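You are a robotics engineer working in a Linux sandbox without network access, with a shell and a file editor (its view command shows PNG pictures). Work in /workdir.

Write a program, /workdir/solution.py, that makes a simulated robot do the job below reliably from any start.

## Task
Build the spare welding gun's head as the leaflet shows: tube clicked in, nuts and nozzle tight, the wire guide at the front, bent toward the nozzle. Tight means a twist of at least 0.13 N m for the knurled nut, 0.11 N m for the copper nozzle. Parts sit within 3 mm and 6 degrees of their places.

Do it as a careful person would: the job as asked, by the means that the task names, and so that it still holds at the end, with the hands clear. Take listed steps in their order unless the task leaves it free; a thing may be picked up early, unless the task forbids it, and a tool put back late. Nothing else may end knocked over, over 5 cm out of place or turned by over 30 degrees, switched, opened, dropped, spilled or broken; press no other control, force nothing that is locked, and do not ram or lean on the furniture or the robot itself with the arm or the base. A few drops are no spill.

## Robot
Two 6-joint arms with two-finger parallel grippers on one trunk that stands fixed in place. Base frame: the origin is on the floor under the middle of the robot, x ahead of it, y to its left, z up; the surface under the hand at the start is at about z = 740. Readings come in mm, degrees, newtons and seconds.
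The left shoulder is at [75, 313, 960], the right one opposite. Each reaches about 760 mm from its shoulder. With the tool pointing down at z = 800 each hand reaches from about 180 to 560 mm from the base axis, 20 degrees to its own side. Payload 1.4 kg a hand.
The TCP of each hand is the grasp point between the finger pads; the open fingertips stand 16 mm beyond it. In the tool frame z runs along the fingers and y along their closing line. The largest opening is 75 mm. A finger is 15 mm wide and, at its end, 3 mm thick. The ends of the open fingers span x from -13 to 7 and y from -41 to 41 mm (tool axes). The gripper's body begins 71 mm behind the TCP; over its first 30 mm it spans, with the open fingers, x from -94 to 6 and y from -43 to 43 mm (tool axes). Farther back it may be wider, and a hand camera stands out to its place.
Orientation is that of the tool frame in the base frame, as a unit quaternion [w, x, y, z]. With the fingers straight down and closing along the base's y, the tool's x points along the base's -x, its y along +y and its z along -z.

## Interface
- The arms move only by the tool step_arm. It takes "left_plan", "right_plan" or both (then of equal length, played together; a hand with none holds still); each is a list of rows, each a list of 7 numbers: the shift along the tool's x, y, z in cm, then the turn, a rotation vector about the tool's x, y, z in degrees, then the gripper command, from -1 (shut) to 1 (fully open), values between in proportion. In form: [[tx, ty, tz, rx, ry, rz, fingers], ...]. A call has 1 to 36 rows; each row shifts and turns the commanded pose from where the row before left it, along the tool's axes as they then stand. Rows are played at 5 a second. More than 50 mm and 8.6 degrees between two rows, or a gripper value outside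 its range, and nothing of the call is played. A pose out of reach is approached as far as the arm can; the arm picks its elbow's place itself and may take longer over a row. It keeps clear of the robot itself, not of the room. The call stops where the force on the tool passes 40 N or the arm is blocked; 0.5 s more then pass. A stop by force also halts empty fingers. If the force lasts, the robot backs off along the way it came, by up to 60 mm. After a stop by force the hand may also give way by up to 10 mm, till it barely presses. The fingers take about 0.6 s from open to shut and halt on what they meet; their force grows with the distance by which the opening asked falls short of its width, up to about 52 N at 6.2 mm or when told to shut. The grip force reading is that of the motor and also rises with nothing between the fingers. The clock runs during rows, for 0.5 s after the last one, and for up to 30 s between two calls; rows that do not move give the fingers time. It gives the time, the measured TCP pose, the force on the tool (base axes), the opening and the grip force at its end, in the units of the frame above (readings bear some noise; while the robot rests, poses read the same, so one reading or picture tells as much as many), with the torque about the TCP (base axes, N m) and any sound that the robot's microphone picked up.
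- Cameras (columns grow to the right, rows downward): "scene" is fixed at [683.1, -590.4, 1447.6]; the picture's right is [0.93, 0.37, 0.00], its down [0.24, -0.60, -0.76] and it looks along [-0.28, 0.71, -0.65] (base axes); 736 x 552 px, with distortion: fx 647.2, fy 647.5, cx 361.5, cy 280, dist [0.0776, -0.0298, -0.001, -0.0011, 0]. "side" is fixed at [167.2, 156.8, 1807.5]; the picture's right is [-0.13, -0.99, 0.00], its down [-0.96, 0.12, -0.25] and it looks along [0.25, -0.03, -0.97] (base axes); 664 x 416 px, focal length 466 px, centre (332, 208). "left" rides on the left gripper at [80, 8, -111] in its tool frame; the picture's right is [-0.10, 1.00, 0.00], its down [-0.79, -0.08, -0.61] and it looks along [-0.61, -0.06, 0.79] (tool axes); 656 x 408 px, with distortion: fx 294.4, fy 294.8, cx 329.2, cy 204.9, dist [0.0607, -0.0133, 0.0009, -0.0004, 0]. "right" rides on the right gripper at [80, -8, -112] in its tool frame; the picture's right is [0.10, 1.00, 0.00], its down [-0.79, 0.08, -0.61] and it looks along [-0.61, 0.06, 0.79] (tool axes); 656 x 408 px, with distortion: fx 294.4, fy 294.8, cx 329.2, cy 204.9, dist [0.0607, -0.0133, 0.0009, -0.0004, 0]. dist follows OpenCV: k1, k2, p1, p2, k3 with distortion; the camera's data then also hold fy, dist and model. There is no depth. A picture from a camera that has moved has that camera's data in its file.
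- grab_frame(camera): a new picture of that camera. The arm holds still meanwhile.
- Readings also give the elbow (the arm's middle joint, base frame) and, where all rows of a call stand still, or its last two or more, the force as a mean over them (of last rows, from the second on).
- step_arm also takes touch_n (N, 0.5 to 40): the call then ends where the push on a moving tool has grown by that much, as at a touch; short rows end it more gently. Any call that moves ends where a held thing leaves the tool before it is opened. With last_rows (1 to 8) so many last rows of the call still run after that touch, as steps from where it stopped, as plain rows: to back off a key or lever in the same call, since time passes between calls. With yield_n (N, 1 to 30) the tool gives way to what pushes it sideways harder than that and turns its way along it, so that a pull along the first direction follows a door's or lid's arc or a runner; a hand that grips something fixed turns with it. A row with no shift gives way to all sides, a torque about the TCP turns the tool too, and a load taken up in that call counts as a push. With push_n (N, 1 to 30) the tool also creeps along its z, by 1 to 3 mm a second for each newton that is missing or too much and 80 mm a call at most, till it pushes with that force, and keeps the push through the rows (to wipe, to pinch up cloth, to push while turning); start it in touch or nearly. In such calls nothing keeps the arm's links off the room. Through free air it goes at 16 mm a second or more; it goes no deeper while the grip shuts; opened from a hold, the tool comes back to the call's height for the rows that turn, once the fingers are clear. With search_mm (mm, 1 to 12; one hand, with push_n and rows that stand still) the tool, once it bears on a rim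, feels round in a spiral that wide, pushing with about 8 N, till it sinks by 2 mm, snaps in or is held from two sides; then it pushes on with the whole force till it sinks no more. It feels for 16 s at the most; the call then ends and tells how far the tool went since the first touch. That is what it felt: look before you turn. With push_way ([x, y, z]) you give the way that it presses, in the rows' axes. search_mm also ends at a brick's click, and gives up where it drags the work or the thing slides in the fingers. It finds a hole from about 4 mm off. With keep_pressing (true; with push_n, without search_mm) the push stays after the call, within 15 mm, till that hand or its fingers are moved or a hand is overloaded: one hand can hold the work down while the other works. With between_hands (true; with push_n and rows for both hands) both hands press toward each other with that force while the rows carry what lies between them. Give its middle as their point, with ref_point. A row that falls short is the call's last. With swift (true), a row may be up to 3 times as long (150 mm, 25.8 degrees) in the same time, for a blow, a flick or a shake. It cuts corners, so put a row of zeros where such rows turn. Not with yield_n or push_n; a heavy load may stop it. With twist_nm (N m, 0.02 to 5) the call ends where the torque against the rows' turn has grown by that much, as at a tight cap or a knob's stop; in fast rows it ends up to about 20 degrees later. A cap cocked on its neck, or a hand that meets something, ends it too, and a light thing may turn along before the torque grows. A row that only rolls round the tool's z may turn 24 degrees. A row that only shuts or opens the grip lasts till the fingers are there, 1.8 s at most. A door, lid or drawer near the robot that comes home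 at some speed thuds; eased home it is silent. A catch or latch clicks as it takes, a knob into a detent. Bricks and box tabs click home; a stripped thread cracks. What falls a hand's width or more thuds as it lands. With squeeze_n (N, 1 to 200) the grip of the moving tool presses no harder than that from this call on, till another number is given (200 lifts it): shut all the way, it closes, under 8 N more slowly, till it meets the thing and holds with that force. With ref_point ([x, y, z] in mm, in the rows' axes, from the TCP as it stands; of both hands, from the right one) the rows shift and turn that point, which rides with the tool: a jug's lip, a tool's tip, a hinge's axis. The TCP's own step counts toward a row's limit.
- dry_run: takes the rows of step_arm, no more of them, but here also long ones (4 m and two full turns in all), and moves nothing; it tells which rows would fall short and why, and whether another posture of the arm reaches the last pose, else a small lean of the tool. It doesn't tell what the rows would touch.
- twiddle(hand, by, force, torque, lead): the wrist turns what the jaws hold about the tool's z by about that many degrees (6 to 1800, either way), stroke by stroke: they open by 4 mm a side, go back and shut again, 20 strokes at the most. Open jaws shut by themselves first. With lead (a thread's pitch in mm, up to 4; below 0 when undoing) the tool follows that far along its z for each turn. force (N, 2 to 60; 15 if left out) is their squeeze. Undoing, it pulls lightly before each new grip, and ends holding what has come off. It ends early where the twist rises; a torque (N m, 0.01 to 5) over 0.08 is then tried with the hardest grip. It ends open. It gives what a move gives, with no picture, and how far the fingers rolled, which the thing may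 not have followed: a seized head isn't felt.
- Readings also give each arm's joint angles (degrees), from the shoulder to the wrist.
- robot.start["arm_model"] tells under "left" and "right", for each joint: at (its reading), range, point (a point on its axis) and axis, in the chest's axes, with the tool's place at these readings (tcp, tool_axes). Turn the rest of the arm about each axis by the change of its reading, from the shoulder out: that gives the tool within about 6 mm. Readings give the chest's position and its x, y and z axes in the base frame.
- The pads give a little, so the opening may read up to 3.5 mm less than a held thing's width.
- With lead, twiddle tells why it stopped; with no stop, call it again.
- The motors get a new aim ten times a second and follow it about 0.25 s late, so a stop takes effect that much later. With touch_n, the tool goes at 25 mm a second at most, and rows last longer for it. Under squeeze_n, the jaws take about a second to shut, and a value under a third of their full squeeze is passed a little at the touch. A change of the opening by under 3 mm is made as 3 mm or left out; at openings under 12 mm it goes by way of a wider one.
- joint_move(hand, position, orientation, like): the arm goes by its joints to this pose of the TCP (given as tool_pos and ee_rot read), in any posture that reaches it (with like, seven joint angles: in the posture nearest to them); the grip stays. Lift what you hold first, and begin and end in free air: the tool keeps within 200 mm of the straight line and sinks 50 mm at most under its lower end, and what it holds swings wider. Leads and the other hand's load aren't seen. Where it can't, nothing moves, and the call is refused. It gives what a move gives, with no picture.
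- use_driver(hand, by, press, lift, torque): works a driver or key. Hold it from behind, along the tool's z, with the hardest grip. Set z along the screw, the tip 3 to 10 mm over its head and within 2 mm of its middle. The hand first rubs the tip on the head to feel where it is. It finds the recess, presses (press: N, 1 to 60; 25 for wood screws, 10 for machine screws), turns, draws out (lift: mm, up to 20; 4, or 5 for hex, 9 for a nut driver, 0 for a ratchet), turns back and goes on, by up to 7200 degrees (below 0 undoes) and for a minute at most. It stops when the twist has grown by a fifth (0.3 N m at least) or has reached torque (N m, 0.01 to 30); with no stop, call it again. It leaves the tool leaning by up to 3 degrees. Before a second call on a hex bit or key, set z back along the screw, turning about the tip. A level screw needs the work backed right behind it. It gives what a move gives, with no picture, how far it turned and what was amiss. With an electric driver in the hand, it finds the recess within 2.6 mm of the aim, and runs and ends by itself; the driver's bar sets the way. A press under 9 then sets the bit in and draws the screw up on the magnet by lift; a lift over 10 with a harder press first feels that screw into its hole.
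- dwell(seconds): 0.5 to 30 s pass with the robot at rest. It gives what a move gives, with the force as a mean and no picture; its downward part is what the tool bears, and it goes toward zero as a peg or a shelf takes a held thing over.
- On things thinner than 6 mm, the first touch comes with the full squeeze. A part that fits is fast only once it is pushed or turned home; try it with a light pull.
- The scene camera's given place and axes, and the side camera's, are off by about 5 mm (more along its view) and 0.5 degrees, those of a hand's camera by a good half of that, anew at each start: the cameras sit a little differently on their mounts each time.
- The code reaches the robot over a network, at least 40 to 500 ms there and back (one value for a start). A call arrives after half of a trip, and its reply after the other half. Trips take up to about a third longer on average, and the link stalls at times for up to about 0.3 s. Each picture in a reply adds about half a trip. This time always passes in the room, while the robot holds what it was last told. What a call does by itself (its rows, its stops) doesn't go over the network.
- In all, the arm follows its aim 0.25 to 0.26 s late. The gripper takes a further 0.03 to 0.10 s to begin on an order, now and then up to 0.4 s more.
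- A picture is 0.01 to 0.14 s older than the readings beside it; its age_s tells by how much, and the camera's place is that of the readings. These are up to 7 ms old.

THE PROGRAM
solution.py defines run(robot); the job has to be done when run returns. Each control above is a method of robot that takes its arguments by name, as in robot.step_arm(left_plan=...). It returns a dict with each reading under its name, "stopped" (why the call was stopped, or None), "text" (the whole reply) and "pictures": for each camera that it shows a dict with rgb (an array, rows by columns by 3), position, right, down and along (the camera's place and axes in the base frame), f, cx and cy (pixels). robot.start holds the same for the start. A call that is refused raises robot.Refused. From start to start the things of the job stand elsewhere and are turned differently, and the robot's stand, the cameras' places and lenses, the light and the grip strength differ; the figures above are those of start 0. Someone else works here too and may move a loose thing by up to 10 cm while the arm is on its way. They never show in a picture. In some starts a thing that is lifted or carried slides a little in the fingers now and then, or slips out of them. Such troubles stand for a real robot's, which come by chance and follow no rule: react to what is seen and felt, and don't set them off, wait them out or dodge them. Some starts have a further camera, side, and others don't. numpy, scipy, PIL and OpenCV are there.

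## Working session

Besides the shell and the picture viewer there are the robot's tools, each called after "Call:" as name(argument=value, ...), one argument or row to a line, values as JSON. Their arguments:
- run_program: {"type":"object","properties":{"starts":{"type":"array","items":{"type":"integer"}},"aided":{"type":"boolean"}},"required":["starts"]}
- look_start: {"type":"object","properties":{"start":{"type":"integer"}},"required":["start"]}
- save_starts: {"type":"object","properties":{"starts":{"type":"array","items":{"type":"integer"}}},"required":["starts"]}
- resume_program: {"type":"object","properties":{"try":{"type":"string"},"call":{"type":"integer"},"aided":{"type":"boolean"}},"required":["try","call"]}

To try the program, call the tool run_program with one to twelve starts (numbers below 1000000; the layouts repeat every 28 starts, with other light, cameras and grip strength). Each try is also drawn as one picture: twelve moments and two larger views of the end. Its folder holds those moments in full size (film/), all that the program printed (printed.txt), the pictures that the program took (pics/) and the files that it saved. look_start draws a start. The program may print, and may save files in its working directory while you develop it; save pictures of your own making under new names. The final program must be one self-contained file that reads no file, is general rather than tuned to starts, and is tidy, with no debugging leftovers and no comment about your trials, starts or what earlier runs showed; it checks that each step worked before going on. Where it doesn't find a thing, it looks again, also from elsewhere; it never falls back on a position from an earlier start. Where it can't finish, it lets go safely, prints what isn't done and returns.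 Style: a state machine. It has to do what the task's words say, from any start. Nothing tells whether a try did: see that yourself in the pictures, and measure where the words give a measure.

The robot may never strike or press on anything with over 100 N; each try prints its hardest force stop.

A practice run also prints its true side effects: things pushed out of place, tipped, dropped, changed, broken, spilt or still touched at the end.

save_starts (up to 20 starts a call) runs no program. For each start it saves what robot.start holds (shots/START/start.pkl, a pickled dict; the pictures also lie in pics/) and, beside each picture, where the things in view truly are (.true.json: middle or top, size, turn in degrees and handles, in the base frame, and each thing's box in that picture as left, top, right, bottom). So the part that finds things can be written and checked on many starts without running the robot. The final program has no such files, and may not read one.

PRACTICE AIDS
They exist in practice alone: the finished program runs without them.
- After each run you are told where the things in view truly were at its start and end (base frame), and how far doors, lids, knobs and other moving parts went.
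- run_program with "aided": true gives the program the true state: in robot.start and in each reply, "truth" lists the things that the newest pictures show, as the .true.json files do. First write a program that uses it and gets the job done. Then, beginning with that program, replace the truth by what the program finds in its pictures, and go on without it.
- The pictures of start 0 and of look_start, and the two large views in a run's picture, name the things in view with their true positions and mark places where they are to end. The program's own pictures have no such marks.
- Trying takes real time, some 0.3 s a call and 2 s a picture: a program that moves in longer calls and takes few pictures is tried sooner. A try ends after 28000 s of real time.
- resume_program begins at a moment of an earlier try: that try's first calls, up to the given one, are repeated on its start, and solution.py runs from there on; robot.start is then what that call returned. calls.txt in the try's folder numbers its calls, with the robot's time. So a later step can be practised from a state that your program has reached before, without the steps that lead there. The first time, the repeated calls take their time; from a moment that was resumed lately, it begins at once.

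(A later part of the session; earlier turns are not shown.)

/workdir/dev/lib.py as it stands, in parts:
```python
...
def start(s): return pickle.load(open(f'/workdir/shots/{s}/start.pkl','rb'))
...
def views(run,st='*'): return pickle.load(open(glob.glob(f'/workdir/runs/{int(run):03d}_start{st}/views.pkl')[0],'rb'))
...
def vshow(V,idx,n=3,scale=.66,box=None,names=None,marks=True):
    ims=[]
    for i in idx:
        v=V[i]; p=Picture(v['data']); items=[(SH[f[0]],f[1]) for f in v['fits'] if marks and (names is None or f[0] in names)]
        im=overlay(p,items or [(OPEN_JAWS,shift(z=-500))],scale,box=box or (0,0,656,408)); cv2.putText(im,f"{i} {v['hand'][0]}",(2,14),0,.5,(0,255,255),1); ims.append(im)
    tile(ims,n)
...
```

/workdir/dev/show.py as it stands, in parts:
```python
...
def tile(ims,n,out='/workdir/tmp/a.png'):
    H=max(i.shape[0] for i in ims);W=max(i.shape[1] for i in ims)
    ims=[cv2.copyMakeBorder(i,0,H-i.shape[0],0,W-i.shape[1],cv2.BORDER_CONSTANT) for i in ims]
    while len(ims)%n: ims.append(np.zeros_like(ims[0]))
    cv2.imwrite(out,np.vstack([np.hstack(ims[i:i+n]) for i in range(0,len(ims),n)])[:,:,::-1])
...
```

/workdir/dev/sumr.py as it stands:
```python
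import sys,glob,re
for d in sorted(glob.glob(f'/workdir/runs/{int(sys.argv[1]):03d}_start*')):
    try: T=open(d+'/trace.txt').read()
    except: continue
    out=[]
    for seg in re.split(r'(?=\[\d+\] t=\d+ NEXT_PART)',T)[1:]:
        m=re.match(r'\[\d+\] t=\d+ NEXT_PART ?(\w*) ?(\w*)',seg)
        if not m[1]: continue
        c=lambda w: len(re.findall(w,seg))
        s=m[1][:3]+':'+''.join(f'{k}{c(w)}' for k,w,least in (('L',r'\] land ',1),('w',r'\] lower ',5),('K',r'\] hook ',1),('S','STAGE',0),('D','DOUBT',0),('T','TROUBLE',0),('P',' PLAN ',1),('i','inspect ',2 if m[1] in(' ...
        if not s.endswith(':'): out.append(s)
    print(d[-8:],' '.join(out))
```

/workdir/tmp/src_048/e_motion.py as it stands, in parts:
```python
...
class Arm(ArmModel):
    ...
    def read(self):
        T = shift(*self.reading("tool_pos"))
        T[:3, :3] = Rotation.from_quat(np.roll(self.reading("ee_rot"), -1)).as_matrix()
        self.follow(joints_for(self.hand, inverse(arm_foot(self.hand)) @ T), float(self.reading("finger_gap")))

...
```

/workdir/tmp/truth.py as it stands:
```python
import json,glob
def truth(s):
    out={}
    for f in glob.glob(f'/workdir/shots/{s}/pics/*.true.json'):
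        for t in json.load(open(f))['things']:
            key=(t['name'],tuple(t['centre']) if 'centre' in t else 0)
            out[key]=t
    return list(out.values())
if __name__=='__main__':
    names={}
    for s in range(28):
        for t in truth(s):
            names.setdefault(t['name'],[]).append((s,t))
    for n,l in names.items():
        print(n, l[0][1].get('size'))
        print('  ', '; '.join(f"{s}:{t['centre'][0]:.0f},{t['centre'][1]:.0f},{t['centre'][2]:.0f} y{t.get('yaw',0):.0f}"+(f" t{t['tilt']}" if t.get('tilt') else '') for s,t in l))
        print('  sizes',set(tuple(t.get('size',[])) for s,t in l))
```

```bash
cd /workdir/dev; python sumr.py 48; python sumr.py 47; grep -n "guide arm" -A60 ../runs/048_start61/trace.txt | grep -v "^--" | sed -n 1,110p | cut -c1-200
```

```text
_start48 col:w6 cov:T1P3X1 fro:L2 knu:L9T2P5 sca:L3T1P3 gui:w6 cop:L2 wir:L13S1T1P5
_start49 col:w6 foc:L2 fro:L2 knu:L2 knu:L3 gui:w6S1T1P3X1 cop:T1P3
_start50 col:w6T1P3X1 foc:L2T2P5X2 sea:L2P3 cov:T1P3 fro:L5 knu:L5 knu:T6P7X1
_start51 col:w13 foc:L2w9T5P11 knu:L8T6P9
_start52 col:w6 cov:L2 fro:S1P2 sca:T1P3 gui:w6K2 cop:T1P3
_start53 col:w6 foc:L2P3 sea:L2 fro:L2T1P3 knu:L3 knu:L2 sca:T6P7
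_start54 col:w6 foc:w7 knu:T1P3 sca:T6P7
_start55 col:w7 foc:L3 sea:L6 cov:L2 knu:L2T1P3 knu:L2 gui:w6T1P3 cop:T1P3 wir:L2
_start57 col:L3w6S1P2 foc:D1T6P7
_start59 col:w7 cov:L2 fro:L2 knu:L4 sca:S1T1P4 gui:S1T6P11
_start61 col:w6 cov:T1P3 fro:L2 knu:L2T1P3 sca:L2 gui:L7w14K17T2P2 cop:L2S1P2 wir:L2S1T1P4
_start67 col:w6S1P2 foc:T1P3X1 sea:L2 fro:L2 knu:L2 knu:L2 sca:S1T6P8
_start29 col:w7 foc:w7 sea:L2S1D4T4P6
_start30 col:w7 foc:L2 knu:s20 knu:L2s20 gui:L7w6 cop:s14
_start32 col:w6 knu:s19 knu:s19 gui:w6 cop:L2s14
_start34 col:w6 foc:L2 fro:L2 knu:L2s20 knu:L2P3s23 gui:w6 cop:s14
_start35 col:w9 foc:w7 fro:L2 knu:s20 knu:s23 sca:L2 gui:w6S1P2 cop:s14
_start36 col:L2w6 foc:w7 sea:L2w6 knu:L2s20 knu:L4s21 gui:w6 cop:s14
_start40 col:L3w6 foc:w6 fro:L2 knu:s20 knu:L2s23 gui:L2w6 cop:T2P5s14X1 wir:L2
_start42 col:w7 foc:L2 fro:L2 knu:s20 knu:s18 gui:w6K2P3 cop:L2T1P3s15
_start44 col:L2w7 sea:L2 cov:L2 knu:s23 knu:s23 gui:w6T1P3X1 cop:s16
_start45 col:w6 knu:s20 knu:s23 gui:w6S1P2 cop:s16
_start46 col:w6 foc:w6 knu:s20 knu:L2s23 gui:w6S2P3 cop:s16
_start47 col:w7 foc:T1P3X1 cov:L2 knu:s20 knu:P2s23 gui:w6 cop:s14 wir:L2
199:[304] t=599 NEXT_PART guide arm
200:[304] t=599 PLAN guide arm
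201-  right width 17.7 open 53 tilt 32->32 tcp [-0.0 -39.1 19.2] FIT at [-126.4 -110.7 -0.0] lean 0
202:[304] t=599 APPROACH guide arm
203-   v86 gun q0.84 c0.83 n61; guid q0.86 c0.88 n170
204:[306] t=613 TAKE guide arm
205-  [309] glance tool-in-goal [-0.4 -2.8 -20.4 0.2 -0.0 -0.3] goal moved [0.0 -0.0 0.0] v87 gun q0.76 c0.74 n60; guid q0.85 c0.84 n153
206-  [311] glance tool-in-goal [1.1 -0.6 -18.9 0.0 -0.1 -0.2] goal moved [0.1 -0.1 0.0] v88 gun q0.77 c0.81 n61; guid q0.87 c0.83 n158
207:[317] t=626 FIT guide arm
208-  [321] hover  off [-0.9 -0.0 0.6] rot [-0.3 -0.2 0.1] lead [-0.3 3.3 3.5] F [0.9 1.9 -0.1] v90 guid q0.86 c0.56 n71 
209-  [323] hover  off [0.7 0.4 1.9] rot [-0.2 -0.3 -0.2] lead [-0.2 2.6 4.6] F [2.2 0.9 -0.1] v91 guid q0.87 c0.55 n71 
210-  [324] land   off [0.3 2.0 -6.6] rot [0.8 0.2 -0.1] lead [-0.6 1.4 -1.4] F [2.0 2.1 3.6] 
211-  [326] hover  off [-0.4 -2.2 2.8] rot [0.1 -0.3 -0.1] lead [1.0 4.1 4.3] F [0.5 1.5 0.8] v92 guid q0.87 c0.56 n71 
212-  [328] hover  off [-0.6 -2.1 3.6] rot [0.1 0.1 -0.3] lead [-0.0 4.2 4.1] F [0.4 1.4 -0.2] v93 guid q0.86 c0.55 n70 
213-  [330] hover  off [0.5 -0.8 5.1] rot [0.1 0.1 -0.1] lead [-0.0 3.8 3.1] F [1.1 1.0 1.4] v94 guid q0.87 c0.56 n70 
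214-  [331] land   off [-0.6 1.9 -6.4] rot [0.9 0.6 -0.1] lead [0.2 1.2 -3.5] F [0.2 0.4 1.4] 
215-  [333] hover  off [0.1 -2.4 5.1] rot [-0.0 0.1 -0.0] lead [0.3 3.5 2.2] F [2.2 1.3 0.7] v95 guid q0.86 c0.55 n70 
216-  [335] land   off [1.3 -1.3 -13.8] rot [0.3 0.2 -0.1] lead [-1.2 3.4 0.5] F [0.4 0.9 1.5] 
217-  [335] lower  off [1.3 -1.3 0.0] rot [0.3 0.2 -0.1] lead [-1.2 3.4 0.5] F [0.4 0.9 1.5] 
218-  [336] lower  off [1.4 -0.8 2.3] rot [-0.2 0.1 -0.1] lead [-1.3 5.1 0.6] F [-1.2 0.1 -1.2] 
219-  [337] lower  off [1.3 -0.4 2.1] rot [-0.1 0.2 -0.0] lead [-1.3 4.9 0.9] F [0.6 0.0 0.4] 
220-  [338] lower  off [1.4 -0.4 3.3] rot [-0.1 0.2 -0.0] lead [-1.5 4.9 -0.4] F [0.3 0.5 0.1] 
221-  [340] hook   off [0.3 -0.9 1.2] rot [-1.5 2.7 -0.2] lead [-3.1 3.0 -9.7] F [1.6 1.5 5.4] 
222-  [342] hover  off [2.5 -0.7 2.9] rot [-0.5 0.3 0.3] lead [-1.9 5.3 4.4] F [1.5 0.2 0.0] v96 guid q0.85 c0.45 n54 
223-  [344] hover  off [2.4 -0.8 5.3] rot [-0.8 -0.1 0.0] lead [-3.6 5.8 2.6] F [0.2 0.2 -0.6] v97 guid q0.86 c0.47 n53 
224-  [346] hover  off [0.6 -0.7 2.6] rot [0.3 -0.1 -0.2] lead [-3.4 6.0 4.9] F [0.7 0.4 0.0] v98 guid q0.83 c0.45 n59 
225-  [347] hook   off [0.6 0.3 1.4] rot [3.1 -2.2 2.4] lead [-1.4 8.5 -7.8] F [-4.7 -0.8 3.2] 
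226-  [349] hover  off [-2.0 -0.3 5.1] rot [0.3 -0.3 0.1] lead [-1.9 5.5 2.4] F [0.7 1.7 1.2] v99 guid q0.85 c0.48 n60 
227-  [351] hover  off [-1.5 -1.1 3.8] rot [-0.3 0.5 0.1] lead [0.0 6.7 3.3] F [-2.3 -1.9 -1.8] v100 guid q0.87 c0.48 n61 
228-  [353] hover  off [-0.8 -1.1 3.7] rot [-0.1 0.5 0.1] lead [-0.4 6.8 2.9] F [0.5 0.9 -0.7] v101 guid q0.85 c0.51 n59 
229-  [355] hover  off [0.5 -0.7 4.8] rot [-0.0 -0.2 0.4] lead [-0.9 7.7 1.7] F [1.0 0.4 0.6] v102 guid q0.85 c0.45 n58 
230-  [356] hook   off [2.0 -0.3 0.7] rot [-0.9 -2.2 -2.1] lead [0.2 5.0 -9.9] F [-3.0 0.5 6.2] 
231-  [358] hover  off [0.8 -0.9 0.9] rot [0.2 -0.7 -0.1] lead [-1.9 6.9 5.7] F [2.0 1.3 -1.4] v103 guid q0.86 c0.48 n58 
232-  [360] hover  off [1.1 -1.3 3.6] rot [-0.2 -0.1 -0.1] lead [-2.3 7.8 5.2] F [0.4 1.5 -0.5] v104 guid q0.86 c0.47 n58 
233-  [362] hover  off [1.1 -1.0 5.1] rot [-0.4 -0.2 0.3] lead [-3.3 8.5 3.7] F [-0.2 1.1 0.9] v105 guid q0.86 c0.47 n57 
234-  [364] hover  off [1.1 -0.9 3.9] rot [-0.3 -0.1 0.5] lead [-3.8 8.9 4.2] F [-0.3 -0.4 0.2] v106 guid q0.86 c0.46 n57 
235-  [365] hook   off [0.8 -1.0 1.3] rot [3.0 2.0 -0.0] lead [-6.6 12.9 -7.6] F [-9.2 -5.2 5.0] 
236-  [367] hover  off [-0.1 -0.9 5.9] rot [0.4 0.4 -0.5] lead [-3.4 9.3 2.4] F [-0.5 0.2 -0.2] v107 guid q0.85 c0.52 n58 
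237-  [369] hover  off [-0.3 -1.0 5.2] rot [-0.2 -0.1 -0.0] lead [-3.3 9.7 1.6] F [-2.2 0.7 -0.1] v108 guid q0.86 c0.48 n59 
238-  [371] hover  off [-0.2 -2.0 3.0] rot [0.1 -0.0 -0.1] lead [-2.7 10.5 3.5] F [0.4 0.1 1.4] v109 guid q0.84 c0.46 n59 
239-  [373] hover  off [-0.2 -1.1 3.3] rot [-0.1 -0.3 0.1] lead [-2.8 11.9 3.4] F [-1.7 0.6 0.6] v110 guid q0.85 c0.51 n59 
240-  [374] hook   off [-2.0 -1.3 0.6] rot [-1.3 2.7 2.0] lead [-3.5 9.7 -8.3] F [-3.2 -0.6 6.3] 
241-  [376] hover  off [2.5 -2.0 3.2] rot [0.7 0.1 0.2] lead [-4.5 11.5 4.5] F [-1.0 -0.2 -0.7] v111 guid q0.87 c0.54 n53 
242-  [378] hover  off [2.3 -1.6 2.8] rot [-0.3 -0.4 0.3] lead [-6.6 12.9 4.7] F [-1.5 0.2 0.3] v112 guid q0.88 c0.55 n52 
243-  [380] hover  off [2.2 -2.7 4.2] rot [-0.2 -0.3 -0.2] lead [-6.8 14.4 4.5] F [-1.8 0.3 0.9] v113 guid q0.87 c0.48 n55 
244-  [382] hover  off [1.6 -1.7 3.0] rot [-0.7 -0.4 -0.2] lead [-8.3 15.9 4.6] F [-1.1 -0.5 0.4] v114 guid q0.87 c0.55 n53 
245-  [383] hook   off [0.3 -0.8 1.1] rot [3.0 -2.7 -1.4] lead [-5.3 18.2 -6.7] F [-10.4 -4.5 4.8] 
246-  [385] hover  off [-2.0 -1.5 1.9] rot [-0.3 0.2 0.0] lead [-5.7 14.7 6.3] F [-0.2 0.3 0.5] v115 guid q0.85 c0.59 n59 
247-  [387] hover  off [-1.9 -1.5 0.7] rot [-0.2 0.3 0.0] lead [-4.5 15.5 8.8] F [-0.5 1.5 0.3] v116 guid q0.85 c0.59 n59 
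248-  [389] hover  off [-1.8 -1.5 2.2] rot [-0.3 0.3 0.2] lead [-3.1 16.5 9.4] F [-1.1 1.9 1.3] v117 guid q0.86 c0.59 n59 
249-  [391] hover  off [-1.0 -1.4 5.9] rot [-0.3 -0.2 0.0] lead [-2.8 17.6 7.2] F [-1.4 -0.7 0.6] v118 guid q0.86 c0.60 n59 
250-  [392] hook   off [-1.1 -1.3 1.0] rot [-1.0 -1.7 0.3] lead [0.2 15.8 -5.8] F [-2.5 1.9 4.8] 
251-  [394] hover  off [-0.5 -1.1 0.4] rot [-0.7 -0.6 0.2] lead [-3.1 16.6 11.0] F [-0.7 2.0 -0.3] v119 guid q0.86 c0.60 n57 
252-  [396] hover  off [0.5 -1.4 2.3] rot [-0.6 0.1 -0.2] lead [-3.9 17.2 12.0] F [0.0 1.7 -0.7] v120 guid q0.86 c0.56 n57 
253-  [398] hover  off [0.9 -1.5 5.1] rot [0.1 -0.1 -0.4] lead [-4.1 17.4 10.3] F [-0.4 2.2 0.2] v121 guid q0.87 c0.55 n57 
254-  [400] hover  off [0.9 -1.6 5.7] rot [0.0 -0.1 -0.3] lead [-4.7 18.2 8.8] F [2.2 2.0 1.6] v122 guid q0.87 c0.56 n54 
255-  [401] hook   off [1.3 -3.2 0.4] rot [2.2 1.9 2.4] lead [-8.0 24.4 -2.1] F [-8.6 -1.9 4.7] 
256-  [403] hover  off [1.8 -2.6 7.1] rot [0.2 0.3 0.2] lead [-5.6 18.7 7.8] F [-2.6 0.1 0.6] v123 guid q0.85 c0.57 n53 
257-  [405] hover  off [1.6 -3.1 7.3] rot [-0.3 -0.2 0.0] lead [-7.0 20.5 5.5] F [-3.3 1.0 1.2] v124 guid q0.87 c0.56 n54 
258-  [407] hover  off [1.6 -3.9 4.7] rot [-0.3 -0.4 0.2] lead [-7.7 23.0 5.5] F [-2.1 0.6 2.3] v125 guid q0.85 c0.56 n57 
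259-  [409] hover  off [1.3 -3.4 2.8] rot [-1.0 -0.7 0.3] lead [-8.8 25.6 5.9] F [-3.4 -0.3 2.2] v126 guid q0.87 c0.57 n55 
260:[409] TROUBLE the guide arm does not go onto the boss v126 gun q0.89 c0.88 n98; fron q0.84 c0.99 n59; knur q0.83 c0.92 n59; scal q0.68 c0.87 n53; cove q0.89 c0.85 n45; coll q0.89 c0.89 n42; focu q
261:[409] t=816 RECOVER guide arm
262:[412] t=823 FIT guide arm
263-  [416] hover  off [-0.2 4.8 6.1] rot [0.6 -0.5 0.0] lead [-0.4 -1.1 1.9] F [0.9 1.9 0.0] v128 guid q0.86 c0.65 n70 
264-  [418] hover  off [-0.2 1.3 3.5] rot [0.2 0.1 0.1] lead [-0.6 -1.4 3.1] F [1.1 1.2 -0.1] v129 guid q0.86 c0.64 n70 
265-  [420] hover  off [0.3 0.7 5.9] rot [0.2 0.2 0.1] lead [-0.8 -1.3 0.9] F [3.0 2.7 0.5] v130 guid q0.85 c0.66 n69 
266-  [421] land   off [-0.1 1.7 -6.6] rot [0.7 0.4 0.1] lead [-0.8 -2.8 -5.5] F [0.7 1.0 2.5] 
267-  [423] hover  off [-0.4 -1.9 5.4] rot [0.0 0.1 -0.0] lead [-0.4 -0.6 1.3] F [0.0 1.3 0.5] v131 guid q0.86 c0.66 n69 
268-  [424] land   off [-1.2 1.6 -6.6] rot [1.0 0.7 0.1] lead [0.7 -3.2 -4.8] F [1.2 0.3 1.6] 
269-  [426] hover  off [0.4 -1.7 7.0] rot [0.3 0.2 0.0] lead [-0.6 -1.7 0.2] F [0.0 0.9 -0.1] v132 guid q0.86 c0.65 n70 
270-  [427] land   off [0.8 -1.6 -13.0] rot [0.4 0.2 0.0] lead [-0.9 -1.5 -0.4] F [0.1 1.0 -0.4] 
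271-  [427] lower  off [0.8 -1.6 0.0] rot [0.4 0.2 0.0] lead [-0.9 -1.5 -0.4] F [0.1 1.0 -0.4] 
272-  [428] lower  off [0.8 -0.5 2.7] rot [0.4 0.2 0.0] lead [-1.5 -0.5 -2.5] F [0.4 -0.2 -0.7] 
273-  [429] lower  off [1.0 -0.5 1.1] rot [0.1 0.1 -0.0] lead [-1.6 -0.6 -1.1] F [0.5 0.2 0.1] 
274-  [430] lower  off [0.9 -0.7 2.5] rot [0.1 0.1 -0.0] lead [-1.6 -0.4 -2.5] F [-0.9 0.0 0.5] 
275-  [432] hook   off [-0.3 -0.2 0.5] rot [2.8 -1.5 1.0] lead [1.5 2.3 -12.1] F [-5.3 -1.6 3.0] 
276-  [434] hover  off [0.5 -0.3 8.1] rot [0.2 -0.0 0.6] lead [-1.6 -0.8 -1.1] F [-0.4 0.8 0.0] v133 guid q0.87 c0.56 n57 
277-  [436] hover  off [0.0 -1.0 5.9] rot [-0.1 0.3 -0.0] lead [-0.6 0.1 -1.9] F [3.8 2.1 0.6] v134 guid q0.86 c0.58 n57 
278-  [438] hover  off [0.3 -1.4 4.6] rot [-0.1 0.3 0.1] lead [-1.9 0.3 -1.7] F [-0.9 0.6 -0.4] v135 guid q0.85 c0.56 n59 
279-  [440] hover  off [0.3 -0.5 3.0] rot [-0.1 0.1 0.0] lead [-1.8 1.4 -0.8] F [-1.4 -0.8 -0.1] v136 guid q0.83 c0.58 n59 
280-  [441] hook   off [-2.4 -0.7 0.6] rot [-1.3 2.4 1.9] lead [-1.9 -1.5 -12.5] F [-1.8 0.4 5.4] 
281-  [443] hover  off [2.4 -0.8 2.8] rot [0.1 0.1 0.2] lead [-2.7 1.2 -0.1] F [-1.3 -0.4 -0.8] v137 guid q0.87 c0.65 n50 
282-  [445] hover  off [2.0 -1.1 4.1] rot [-0.3 -0.3 0.1] lead [-3.9 2.0 -0.8] F [-0.2 -0.4 0.3] v138 guid q0.88 c0.62 n51 
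283-  [447] hover  off [0.2 -1.0 1.6] rot [-0.5 -0.0 -0.2] lead [-4.4 1.8 1.4] F [1.5 0.7 0.3] v139 guid q0.87 c0.69 n57 
284-  [449] hover  off [-0.1 -1.2 1.0] rot [-0.3 0.0 0.0] lead [-3.7 2.8 3.4] F [0.8 1.2 0.5] v140 guid q0.86 c0.66 n57 
285-  [450] hook   off [0.6 -0.8 1.1] rot [2.6 1.6 -2.0] lead [-7.5 6.0 -8.5] F [-5.7 -2.5 3.9] 
286-  [452] hover  off [-2.0 -1.4 5.3] rot [0.8 0.1 -0.3] lead [-3.0 2.8 0.3] F [0.0 -0.4 1.5] v141 guid q0.86 c0.65 n61 
287-  [454] hover  off [-1.4 -1.5 5.2] rot [0.0 -0.0 0.2] lead [-2.4 3.4 -0.6] F [-0.3 0.9 0.5] v142 guid q0.85 c0.63 n61 
288-  [456] hover  off [-1.3 -1.1 4.2] rot [-0.2 0.1 0.2] lead [-1.8 4.5 -0.9] F [-0.6 1.1 0.6] v143 guid q0.86 c0.65 n60 
289-  [458] hover  off [-0.9 -1.4 4.9] rot [-0.1 -0.1 0.4] lead [-1.3 4.9 -1.4] F [-0.4 1.0 1.8] v144 guid q0.85 c0.64 n60 
290-  [459] hook   off [-0.1 -1.6 0.9] rot [-1.2 -1.9 0.4] lead [1.0 3.8 -14.1] F [-2.8 1.5 7.2] 
291-  [461] hover  off [-0.5 -1.2 -3.6] rot [-1.2 -0.5 0.3] lead [-1.8 5.1 5.6] F [0.3 2.0 -0.1] v145 guid q0.87 c0.65 n58 
292-  [463] hover  off [-0.2 -0.8 0.7] rot [-0.5 0.2 0.1] lead [-1.9 6.1 6.2] F [0.4 0.2 0.3] v146 guid q0.87 c0.66 n57 
293-  [465] hover  off [0.4 -1.0 3.8] rot [-0.5 0.3 0.1] lead [-2.4 6.3 5.2] F [3.2 4.8 1.0] v147 guid q0.87 c0.65 n57 
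294-  [467] hover  off [2.0 -1.9 5.2] rot [0.2 -0.5 -0.0] lead [-3.7 7.0 4.5] F [0.6 1.7 -0.2] v148 guid q0.87 c0.60 n54 
295-  [468] hook   off [0.4 -1.3 0.8] rot [2.7 -2.2 2.7] lead [-1.0 11.4 -7.8] F [-6.1 -2.0 2.7] 
296-  [470] hover  off [0.7 -0.6 8.3] rot [0.3 -0.5 0.3] lead [-3.4 7.3 1.3] F [-1.4 0.5 0.0] v149 guid q0.87 c0.63 n57 
297-  [472] hover  off [0.7 -0.8 6.3] rot [0.2 -0.1 -0.1] lead [-3.7 7.7 0.5] F [-1.6 1.3 0.6] v150 guid q0.86 c0.61 n57 
298-  [474] hover  off [0.7 -0.9 5.5] rot [0.2 -0.2 -0.0] lead [-4.2 8.4 -0.2] F [-2.7 -0.1 1.1] v151 guid q0.83 c0.63 n58 
299-  [476] hover  off [0.3 -0.7 2.8] rot [-0.5 0.2 -0.2] lead [-4.3 8.9 0.9] F [-1.2 0.5 0.9] v152 guid q0.86 c0.66 n57 
300-  [477] hook   off [-2.2 -0.9 -0.1] rot [-1.8 3.0 -2.4] lead [-4.5 6.8 -10.4] F [-3.1 -0.5 4.8] 
301-  [479] hover  off [-0.8 -1.7 -1.0] rot [0.1 1.0 -0.3] lead [-3.1 8.7 5.4] F [0.1 1.2 0.3] v153 guid q0.84 c0.75 n58 
302-  [481] hover  off [-0.1 -0.5 5.2] rot [1.0 0.4 -0.1] lead [-3.5 9.5 2.3] F [-0.9 0.5 0.4] v154 guid q0.88 c0.74 n57 
303-  [482] hook   off [1.3 -0.8 0.5] rot [2.7 1.7 0.3] lead [-7.2 12.7 -8.9] F [-10.4 -3.6 4.5] 
304-  [484] hover  off [0.6 -0.8 5.3] rot [-0.0 -0.1 0.4] lead [-4.1 9.4 2.6] F [-0.3 0.6 1.1] v155 guid q0.88 c0.70 n57 
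305-  [486] hover  off [0.4 -1.4 6.8] rot [0.0 -0.2 0.1] lead [-4.8 9.7 0.1] F [-1.7 -0.2 0.9] v156 guid q0.88 c0.73 n59 
306-  [488] hover  off [0.4 -1.1 3.5] rot [-0.2 -0.3 -0.3] lead [-4.8 10.8 1.0] F [-1.5 -0.5 0.6] v157 guid q0.85 c0.71 n57 
307-  [490] hover  off [0.1 -0.7 3.9] rot [-0.1 -0.2 -0.3] lead [-4.5 10.9 0.8] F [-2.1 -0.2 1.1] v158 guid q0.86 c0.75 n57 
308-  [491] hook   off [-1.1 -1.5 0.1] rot [-1.1 -1.8 1.9] lead [-0.8 9.8 -10.7] F [-3.2 0.5 6.1] 
```

```bash
cd /workdir/dev; sed -n 309,375p ../runs/048_start61/trace.txt | cut -c1-170; cat > a9.py <<'E'
exec(open('/workdir/dev/lib.py').read())
V=views(48,61); vshow(V,[90,95,96,126,133,158],3,1.6,box=(200,40,460,300))
E
python a9.py
```

```text
  [493] hover  off [-1.5 -1.5 -3.6] rot [-1.0 -0.3 0.4] lead [-3.4 11.7 7.9] F [2.8 3.0 0.6] v159 guid q0.87 c0.75 n59 
  [495] hover  off [-0.7 -2.3 0.7] rot [-0.6 -0.3 0.4] lead [-3.4 12.2 9.7] F [0.4 1.9 0.5] v160 guid q0.87 c0.72 n61 
  [497] hover  off [-0.7 -1.2 2.0] rot [-0.3 0.2 -0.2] lead [-2.7 14.0 9.4] F [1.9 3.5 2.1] v161 guid q0.88 c0.75 n58 
  [499] hover  off [-0.5 -0.8 4.6] rot [0.2 0.4 -0.5] lead [-2.4 12.8 8.6] F [1.4 2.3 0.8] v162 guid q0.88 c0.74 n56 
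[499] TROUBLE the guide arm does not go onto the boss v162 gun q0.88 c0.86 n102; fron q0.87 c0.99 n58; knur q0.79 c0.91 n60; scal q0.64 c0.84 n50; cove q0.89 c0.87 n44; c
[499] t=998 RECOVER guide arm
[502] t=1005 SET_DOWN guide arm
[508] t=1016 PLAN guide arm
  right width 58.9 open 75 tilt 28->28 tcp [8.3 -15.7 19.4] FIT at [-85.0 -120.0 0.4] lean 0
[508] t=1016 APPROACH guide arm
   v164 gun q0.87 c0.86 n114; guid q0.84 c0.95 n137
[510] t=1026 TAKE guide arm
  [513] glance tool-in-goal [1.2 -1.7 -19.4 0.1 0.3 -0.0] goal moved [-0.0 -0.0 -0.0] v165 gun q0.86 c0.85 n106; guid q0.84 c0.93 n152
[519] t=1038 FIT guide arm
  [523] hover  off [-0.4 1.6 -2.0] rot [-0.8 -0.6 0.0] lead [-0.1 -2.4 3.0] F [3.0 2.0 0.7] v167 guid q0.86 c0.88 n136 
  [525] hover  off [0.4 0.6 2.1] rot [0.1 -0.1 -0.2] lead [-0.9 -2.6 3.3] F [3.5 1.7 0.4] v168 guid q0.86 c0.88 n136 
  [526] land   off [-1.0 -0.1 -14.7] rot [-0.0 -0.1 -0.1] lead [0.7 -2.0 4.4] F [7.7 2.6 1.1] 
  [526] lower  off [-1.0 -0.1 0.0] rot [-0.0 -0.1 -0.1] lead [0.7 -2.0 4.4] F [7.7 2.6 1.1] 
  [527] lower  off [0.2 0.9 0.5] rot [0.1 -0.1 -0.2] lead [-0.5 -3.0 2.8] F [1.5 0.1 0.2] 
  [528] lower  off [0.1 0.9 1.4] rot [0.1 -0.1 -0.2] lead [-0.4 -3.0 1.9] F [2.3 1.2 -0.5] 
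  [529] lower  off [1.1 0.5 -0.2] rot [0.1 -0.2 -0.2] lead [-1.4 -2.7 3.4] F [2.3 0.8 -0.5] 
  [531] hook   off [-1.5 0.1 -9.8] rot [1.6 2.5 -0.3] lead [-1.8 0.4 0.9] F [-3.6 -1.9 -2.0] 
  [531] lower  off [-1.5 0.1 0.0] rot [1.6 2.5 -0.3] lead [-1.8 0.4 0.9] F [-3.6 -1.9 -2.0] 
  [532] lower  off [-1.1 0.1 7.0] rot [0.4 1.0 -0.2] lead [0.4 -2.1 -3.5] F [-4.4 -2.1 -1.2] 
[534] t=1070 CHECK guide arm
  inspect [0.1 0.2 -0.0 -0.2 0.3 0.1] v169 q0.88 c0.87 
== checkpoint 9 call 535 t=1069.8 real=2485
[535] t=1070 NEXT_PART copper nozzle
[535] t=1070 PLAN copper nozzle
  right width 22 open 40 tilt 12->12 tcp [0.0 7.7 0.3] STAGE [-85.0 -120.0] at [133.6 -93.6 14.8] lean 108
[535] t=1070 APPROACH copper nozzle
   v170 gun q0.81 c0.85 n50; copp q0.84 c0.98 n101
[537] t=1090 TAKE copper nozzle
  [540] glance tool-in-goal [0.1 -2.5 -18.3 -0.0 0.2 0.0] goal moved [-0.0 -0.0 0.0] v171 gun q0.80 c0.82 n41; copp q0.87 c0.96 n93
  [542] glance tool-in-goal [2.2 -0.9 -16.7 -0.0 0.2 0.0] goal moved [-0.0 0.0 0.0] v172 gun q0.80 c0.83 n46; copp q0.86 c0.96 n95
[547] t=1102 SET_DOWN copper nozzle
[553] t=1114 PLAN copper nozzle
  left width 22 open 40 tilt 28->79 tcp [0.0 10.2 6.8] FIT at [-85.0 -120.0 14.9] lean 108
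[553] t=1114 APPROACH copper nozzle
   v174 gun q0.80 c0.84 n191; copp q0.85 c0.98 n108
[556] t=1125 TAKE copper nozzle
  [559] glance tool-in-goal [1.9 -1.9 -21.7 0.3 0.2 0.2] goal moved [0.0 0.0 0.0] v175 gun q0.82 c0.87 n158; copp q0.87 c0.99 n112
[565] t=1136 FIT copper nozzle
  [569] hover  off [-1.6 2.4 4.4] rot [-0.1 0.3 -0.3] lead [4.0 0.6 2.7] F [-1.2 0.6 -0.1] v177 copp q0.87 c0.75 n67 
  [571] hover  off [-1.0 0.9 3.8] rot [-0.1 0.2 0.1] lead [4.4 0.4 2.7] F [-0.5 1.2 0.2] v178 copp q0.87 c0.77 n67 
  [573] hover  off [0.4 0.4 4.8] rot [-0.1 0.1 0.1] lead [4.2 0.2 2.2] F [0.1 0.7 -0.3] v179 copp q0.87 c0.78 n69 
  [574] land   off [0.8 0.0 -1.1] rot [0.5 -0.3 0.2] lead [3.2 0.4 -2.7] F [-1.8 3.2 1.2] 
  [576] hover  off [-1.1 -1.1 3.2] rot [-0.2 0.3 -0.0] lead [4.6 0.9 3.2] F [-0.7 1.7 -0.6] v180 copp q0.87 c0.77 n67 
  [578] hover  off [0.6 0.1 6.7] rot [0.4 -0.2 -0.2] lead [3.2 0.9 0.4] F [2.0 -1.1 0.3] v181 copp q0.87 c0.78 n75 
  [580] hover  off [0.0 -0.2 4.6] rot [-0.0 -0.1 -0.3] lead [3.0 0.6 0.7] F [0.8 -0.1 0.0] v182 copp q0.87 c0.77 n70 
  [581] land   off [-0.6 -0.7 -4.3] rot [0.0 -0.2 -0.2] lead [3.2 1.1 -0.9] F [-0.1 1.4 2.2] 
  [582] turned off [-0.1 2.7 2.8] rot [2.7 -1.5 -9.9] lead [3.0 -1.4 -17.7] F [-5.8 4.1 5.0] 
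  [583] eased  off [0.7 2.8 5.4] rot [0.9 -0.6 -11.4] lead [2.4 -1.5 3.6] F [2.8 -0.8 -2.4] 
[584] t=1176 CHECK copper nozzle
  inspect [-0.1 -0.4 3.9 0.1 0.3 -0.0] v183 q0.86 c0.76 
== checkpoint 9s call 585 t=1175.5 real=2658
[585] t=1176 SCREW copper nozzle
== checkpoint 10 call 585 t=1175.5 real=2658
[585] t=1176 NEXT_PART wire guide
[585] t=1176 PLAN wire guide
  right width 13 open 31 tilt 32->32 tcp [-0.0 -9.1 42.8] FIT at [250.2 55.2 8.0] lean 0
[585] t=1176 APPROACH wire guide
   v184 wire q0.87 c0.85 n94
[588] t=1185 TAKE wire guide
  [591] glance tool-in-goal [1.2 0.9 -19.3 -0.1 0.4 0.1] goal moved [0.0 -0.0 -0.0] v185 wire q0.87 c0.84 n86
[598] t=1198 FIT wire guide
   [599] !! heard: thud, thud
```

View /workdir/tmp/a.png

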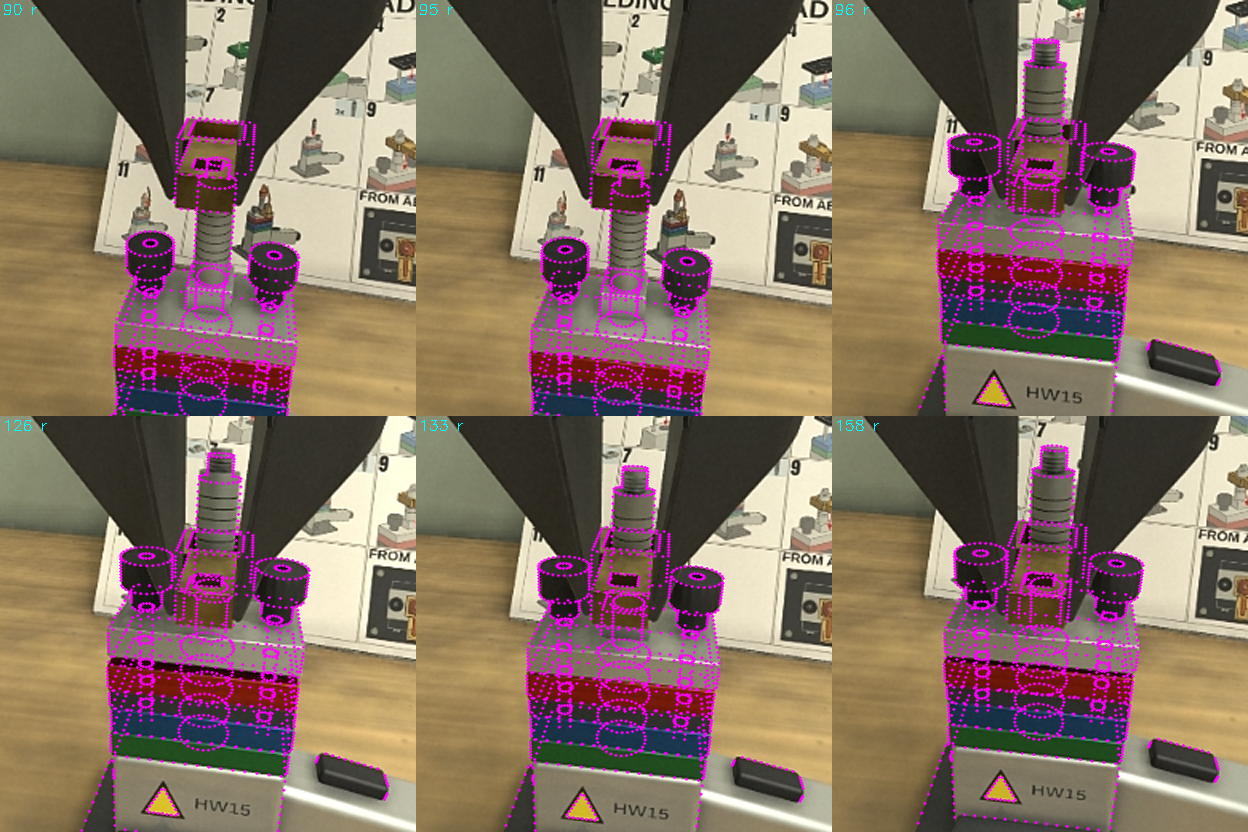

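```bash
cd /workdir/dev; ls ../runs/048_start50 ../runs/048_start50/film | head -60; cat > a9.py <<'E'
exec(open('/workdir/dev/lib.py').read())
import glob
ims=[]
for s in (0,):
    S=start(s)
    for c in ('scene','side'):
        if c in S['pictures']: ims.append(S['pictures'][c]['rgb'])
V=views(48,54); ims.append(np.ascontiguousarray(V[69]['data']['rgb'][::-1,::-1]))
V=views(48,50); ims.append(np.ascontiguousarray(V[-8]['data']['rgb'][::-1,::-1]))
tile(ims,2)
E
python a9.py
```

```text
../runs/048_start50:
calls.txt
ck_0.pkl
ck_1.pkl
ck_2.pkl
ck_3.pkl
ck_4.pkl
ck_5.pkl
ck_5s.pkl
ck_6.pkl
film
film.png
log.pkl
pics
printed.txt
solution.py
trace.txt
views.pkl

../runs/048_start50/film:
00_0s.png
01_39s.png
02_77s.png
03_100s.png
04_147s.png
05_207s.png
06_291s.png
07_406s.png
08_575s.png
09_677s.png
10_793s.png
11_912s.png
```

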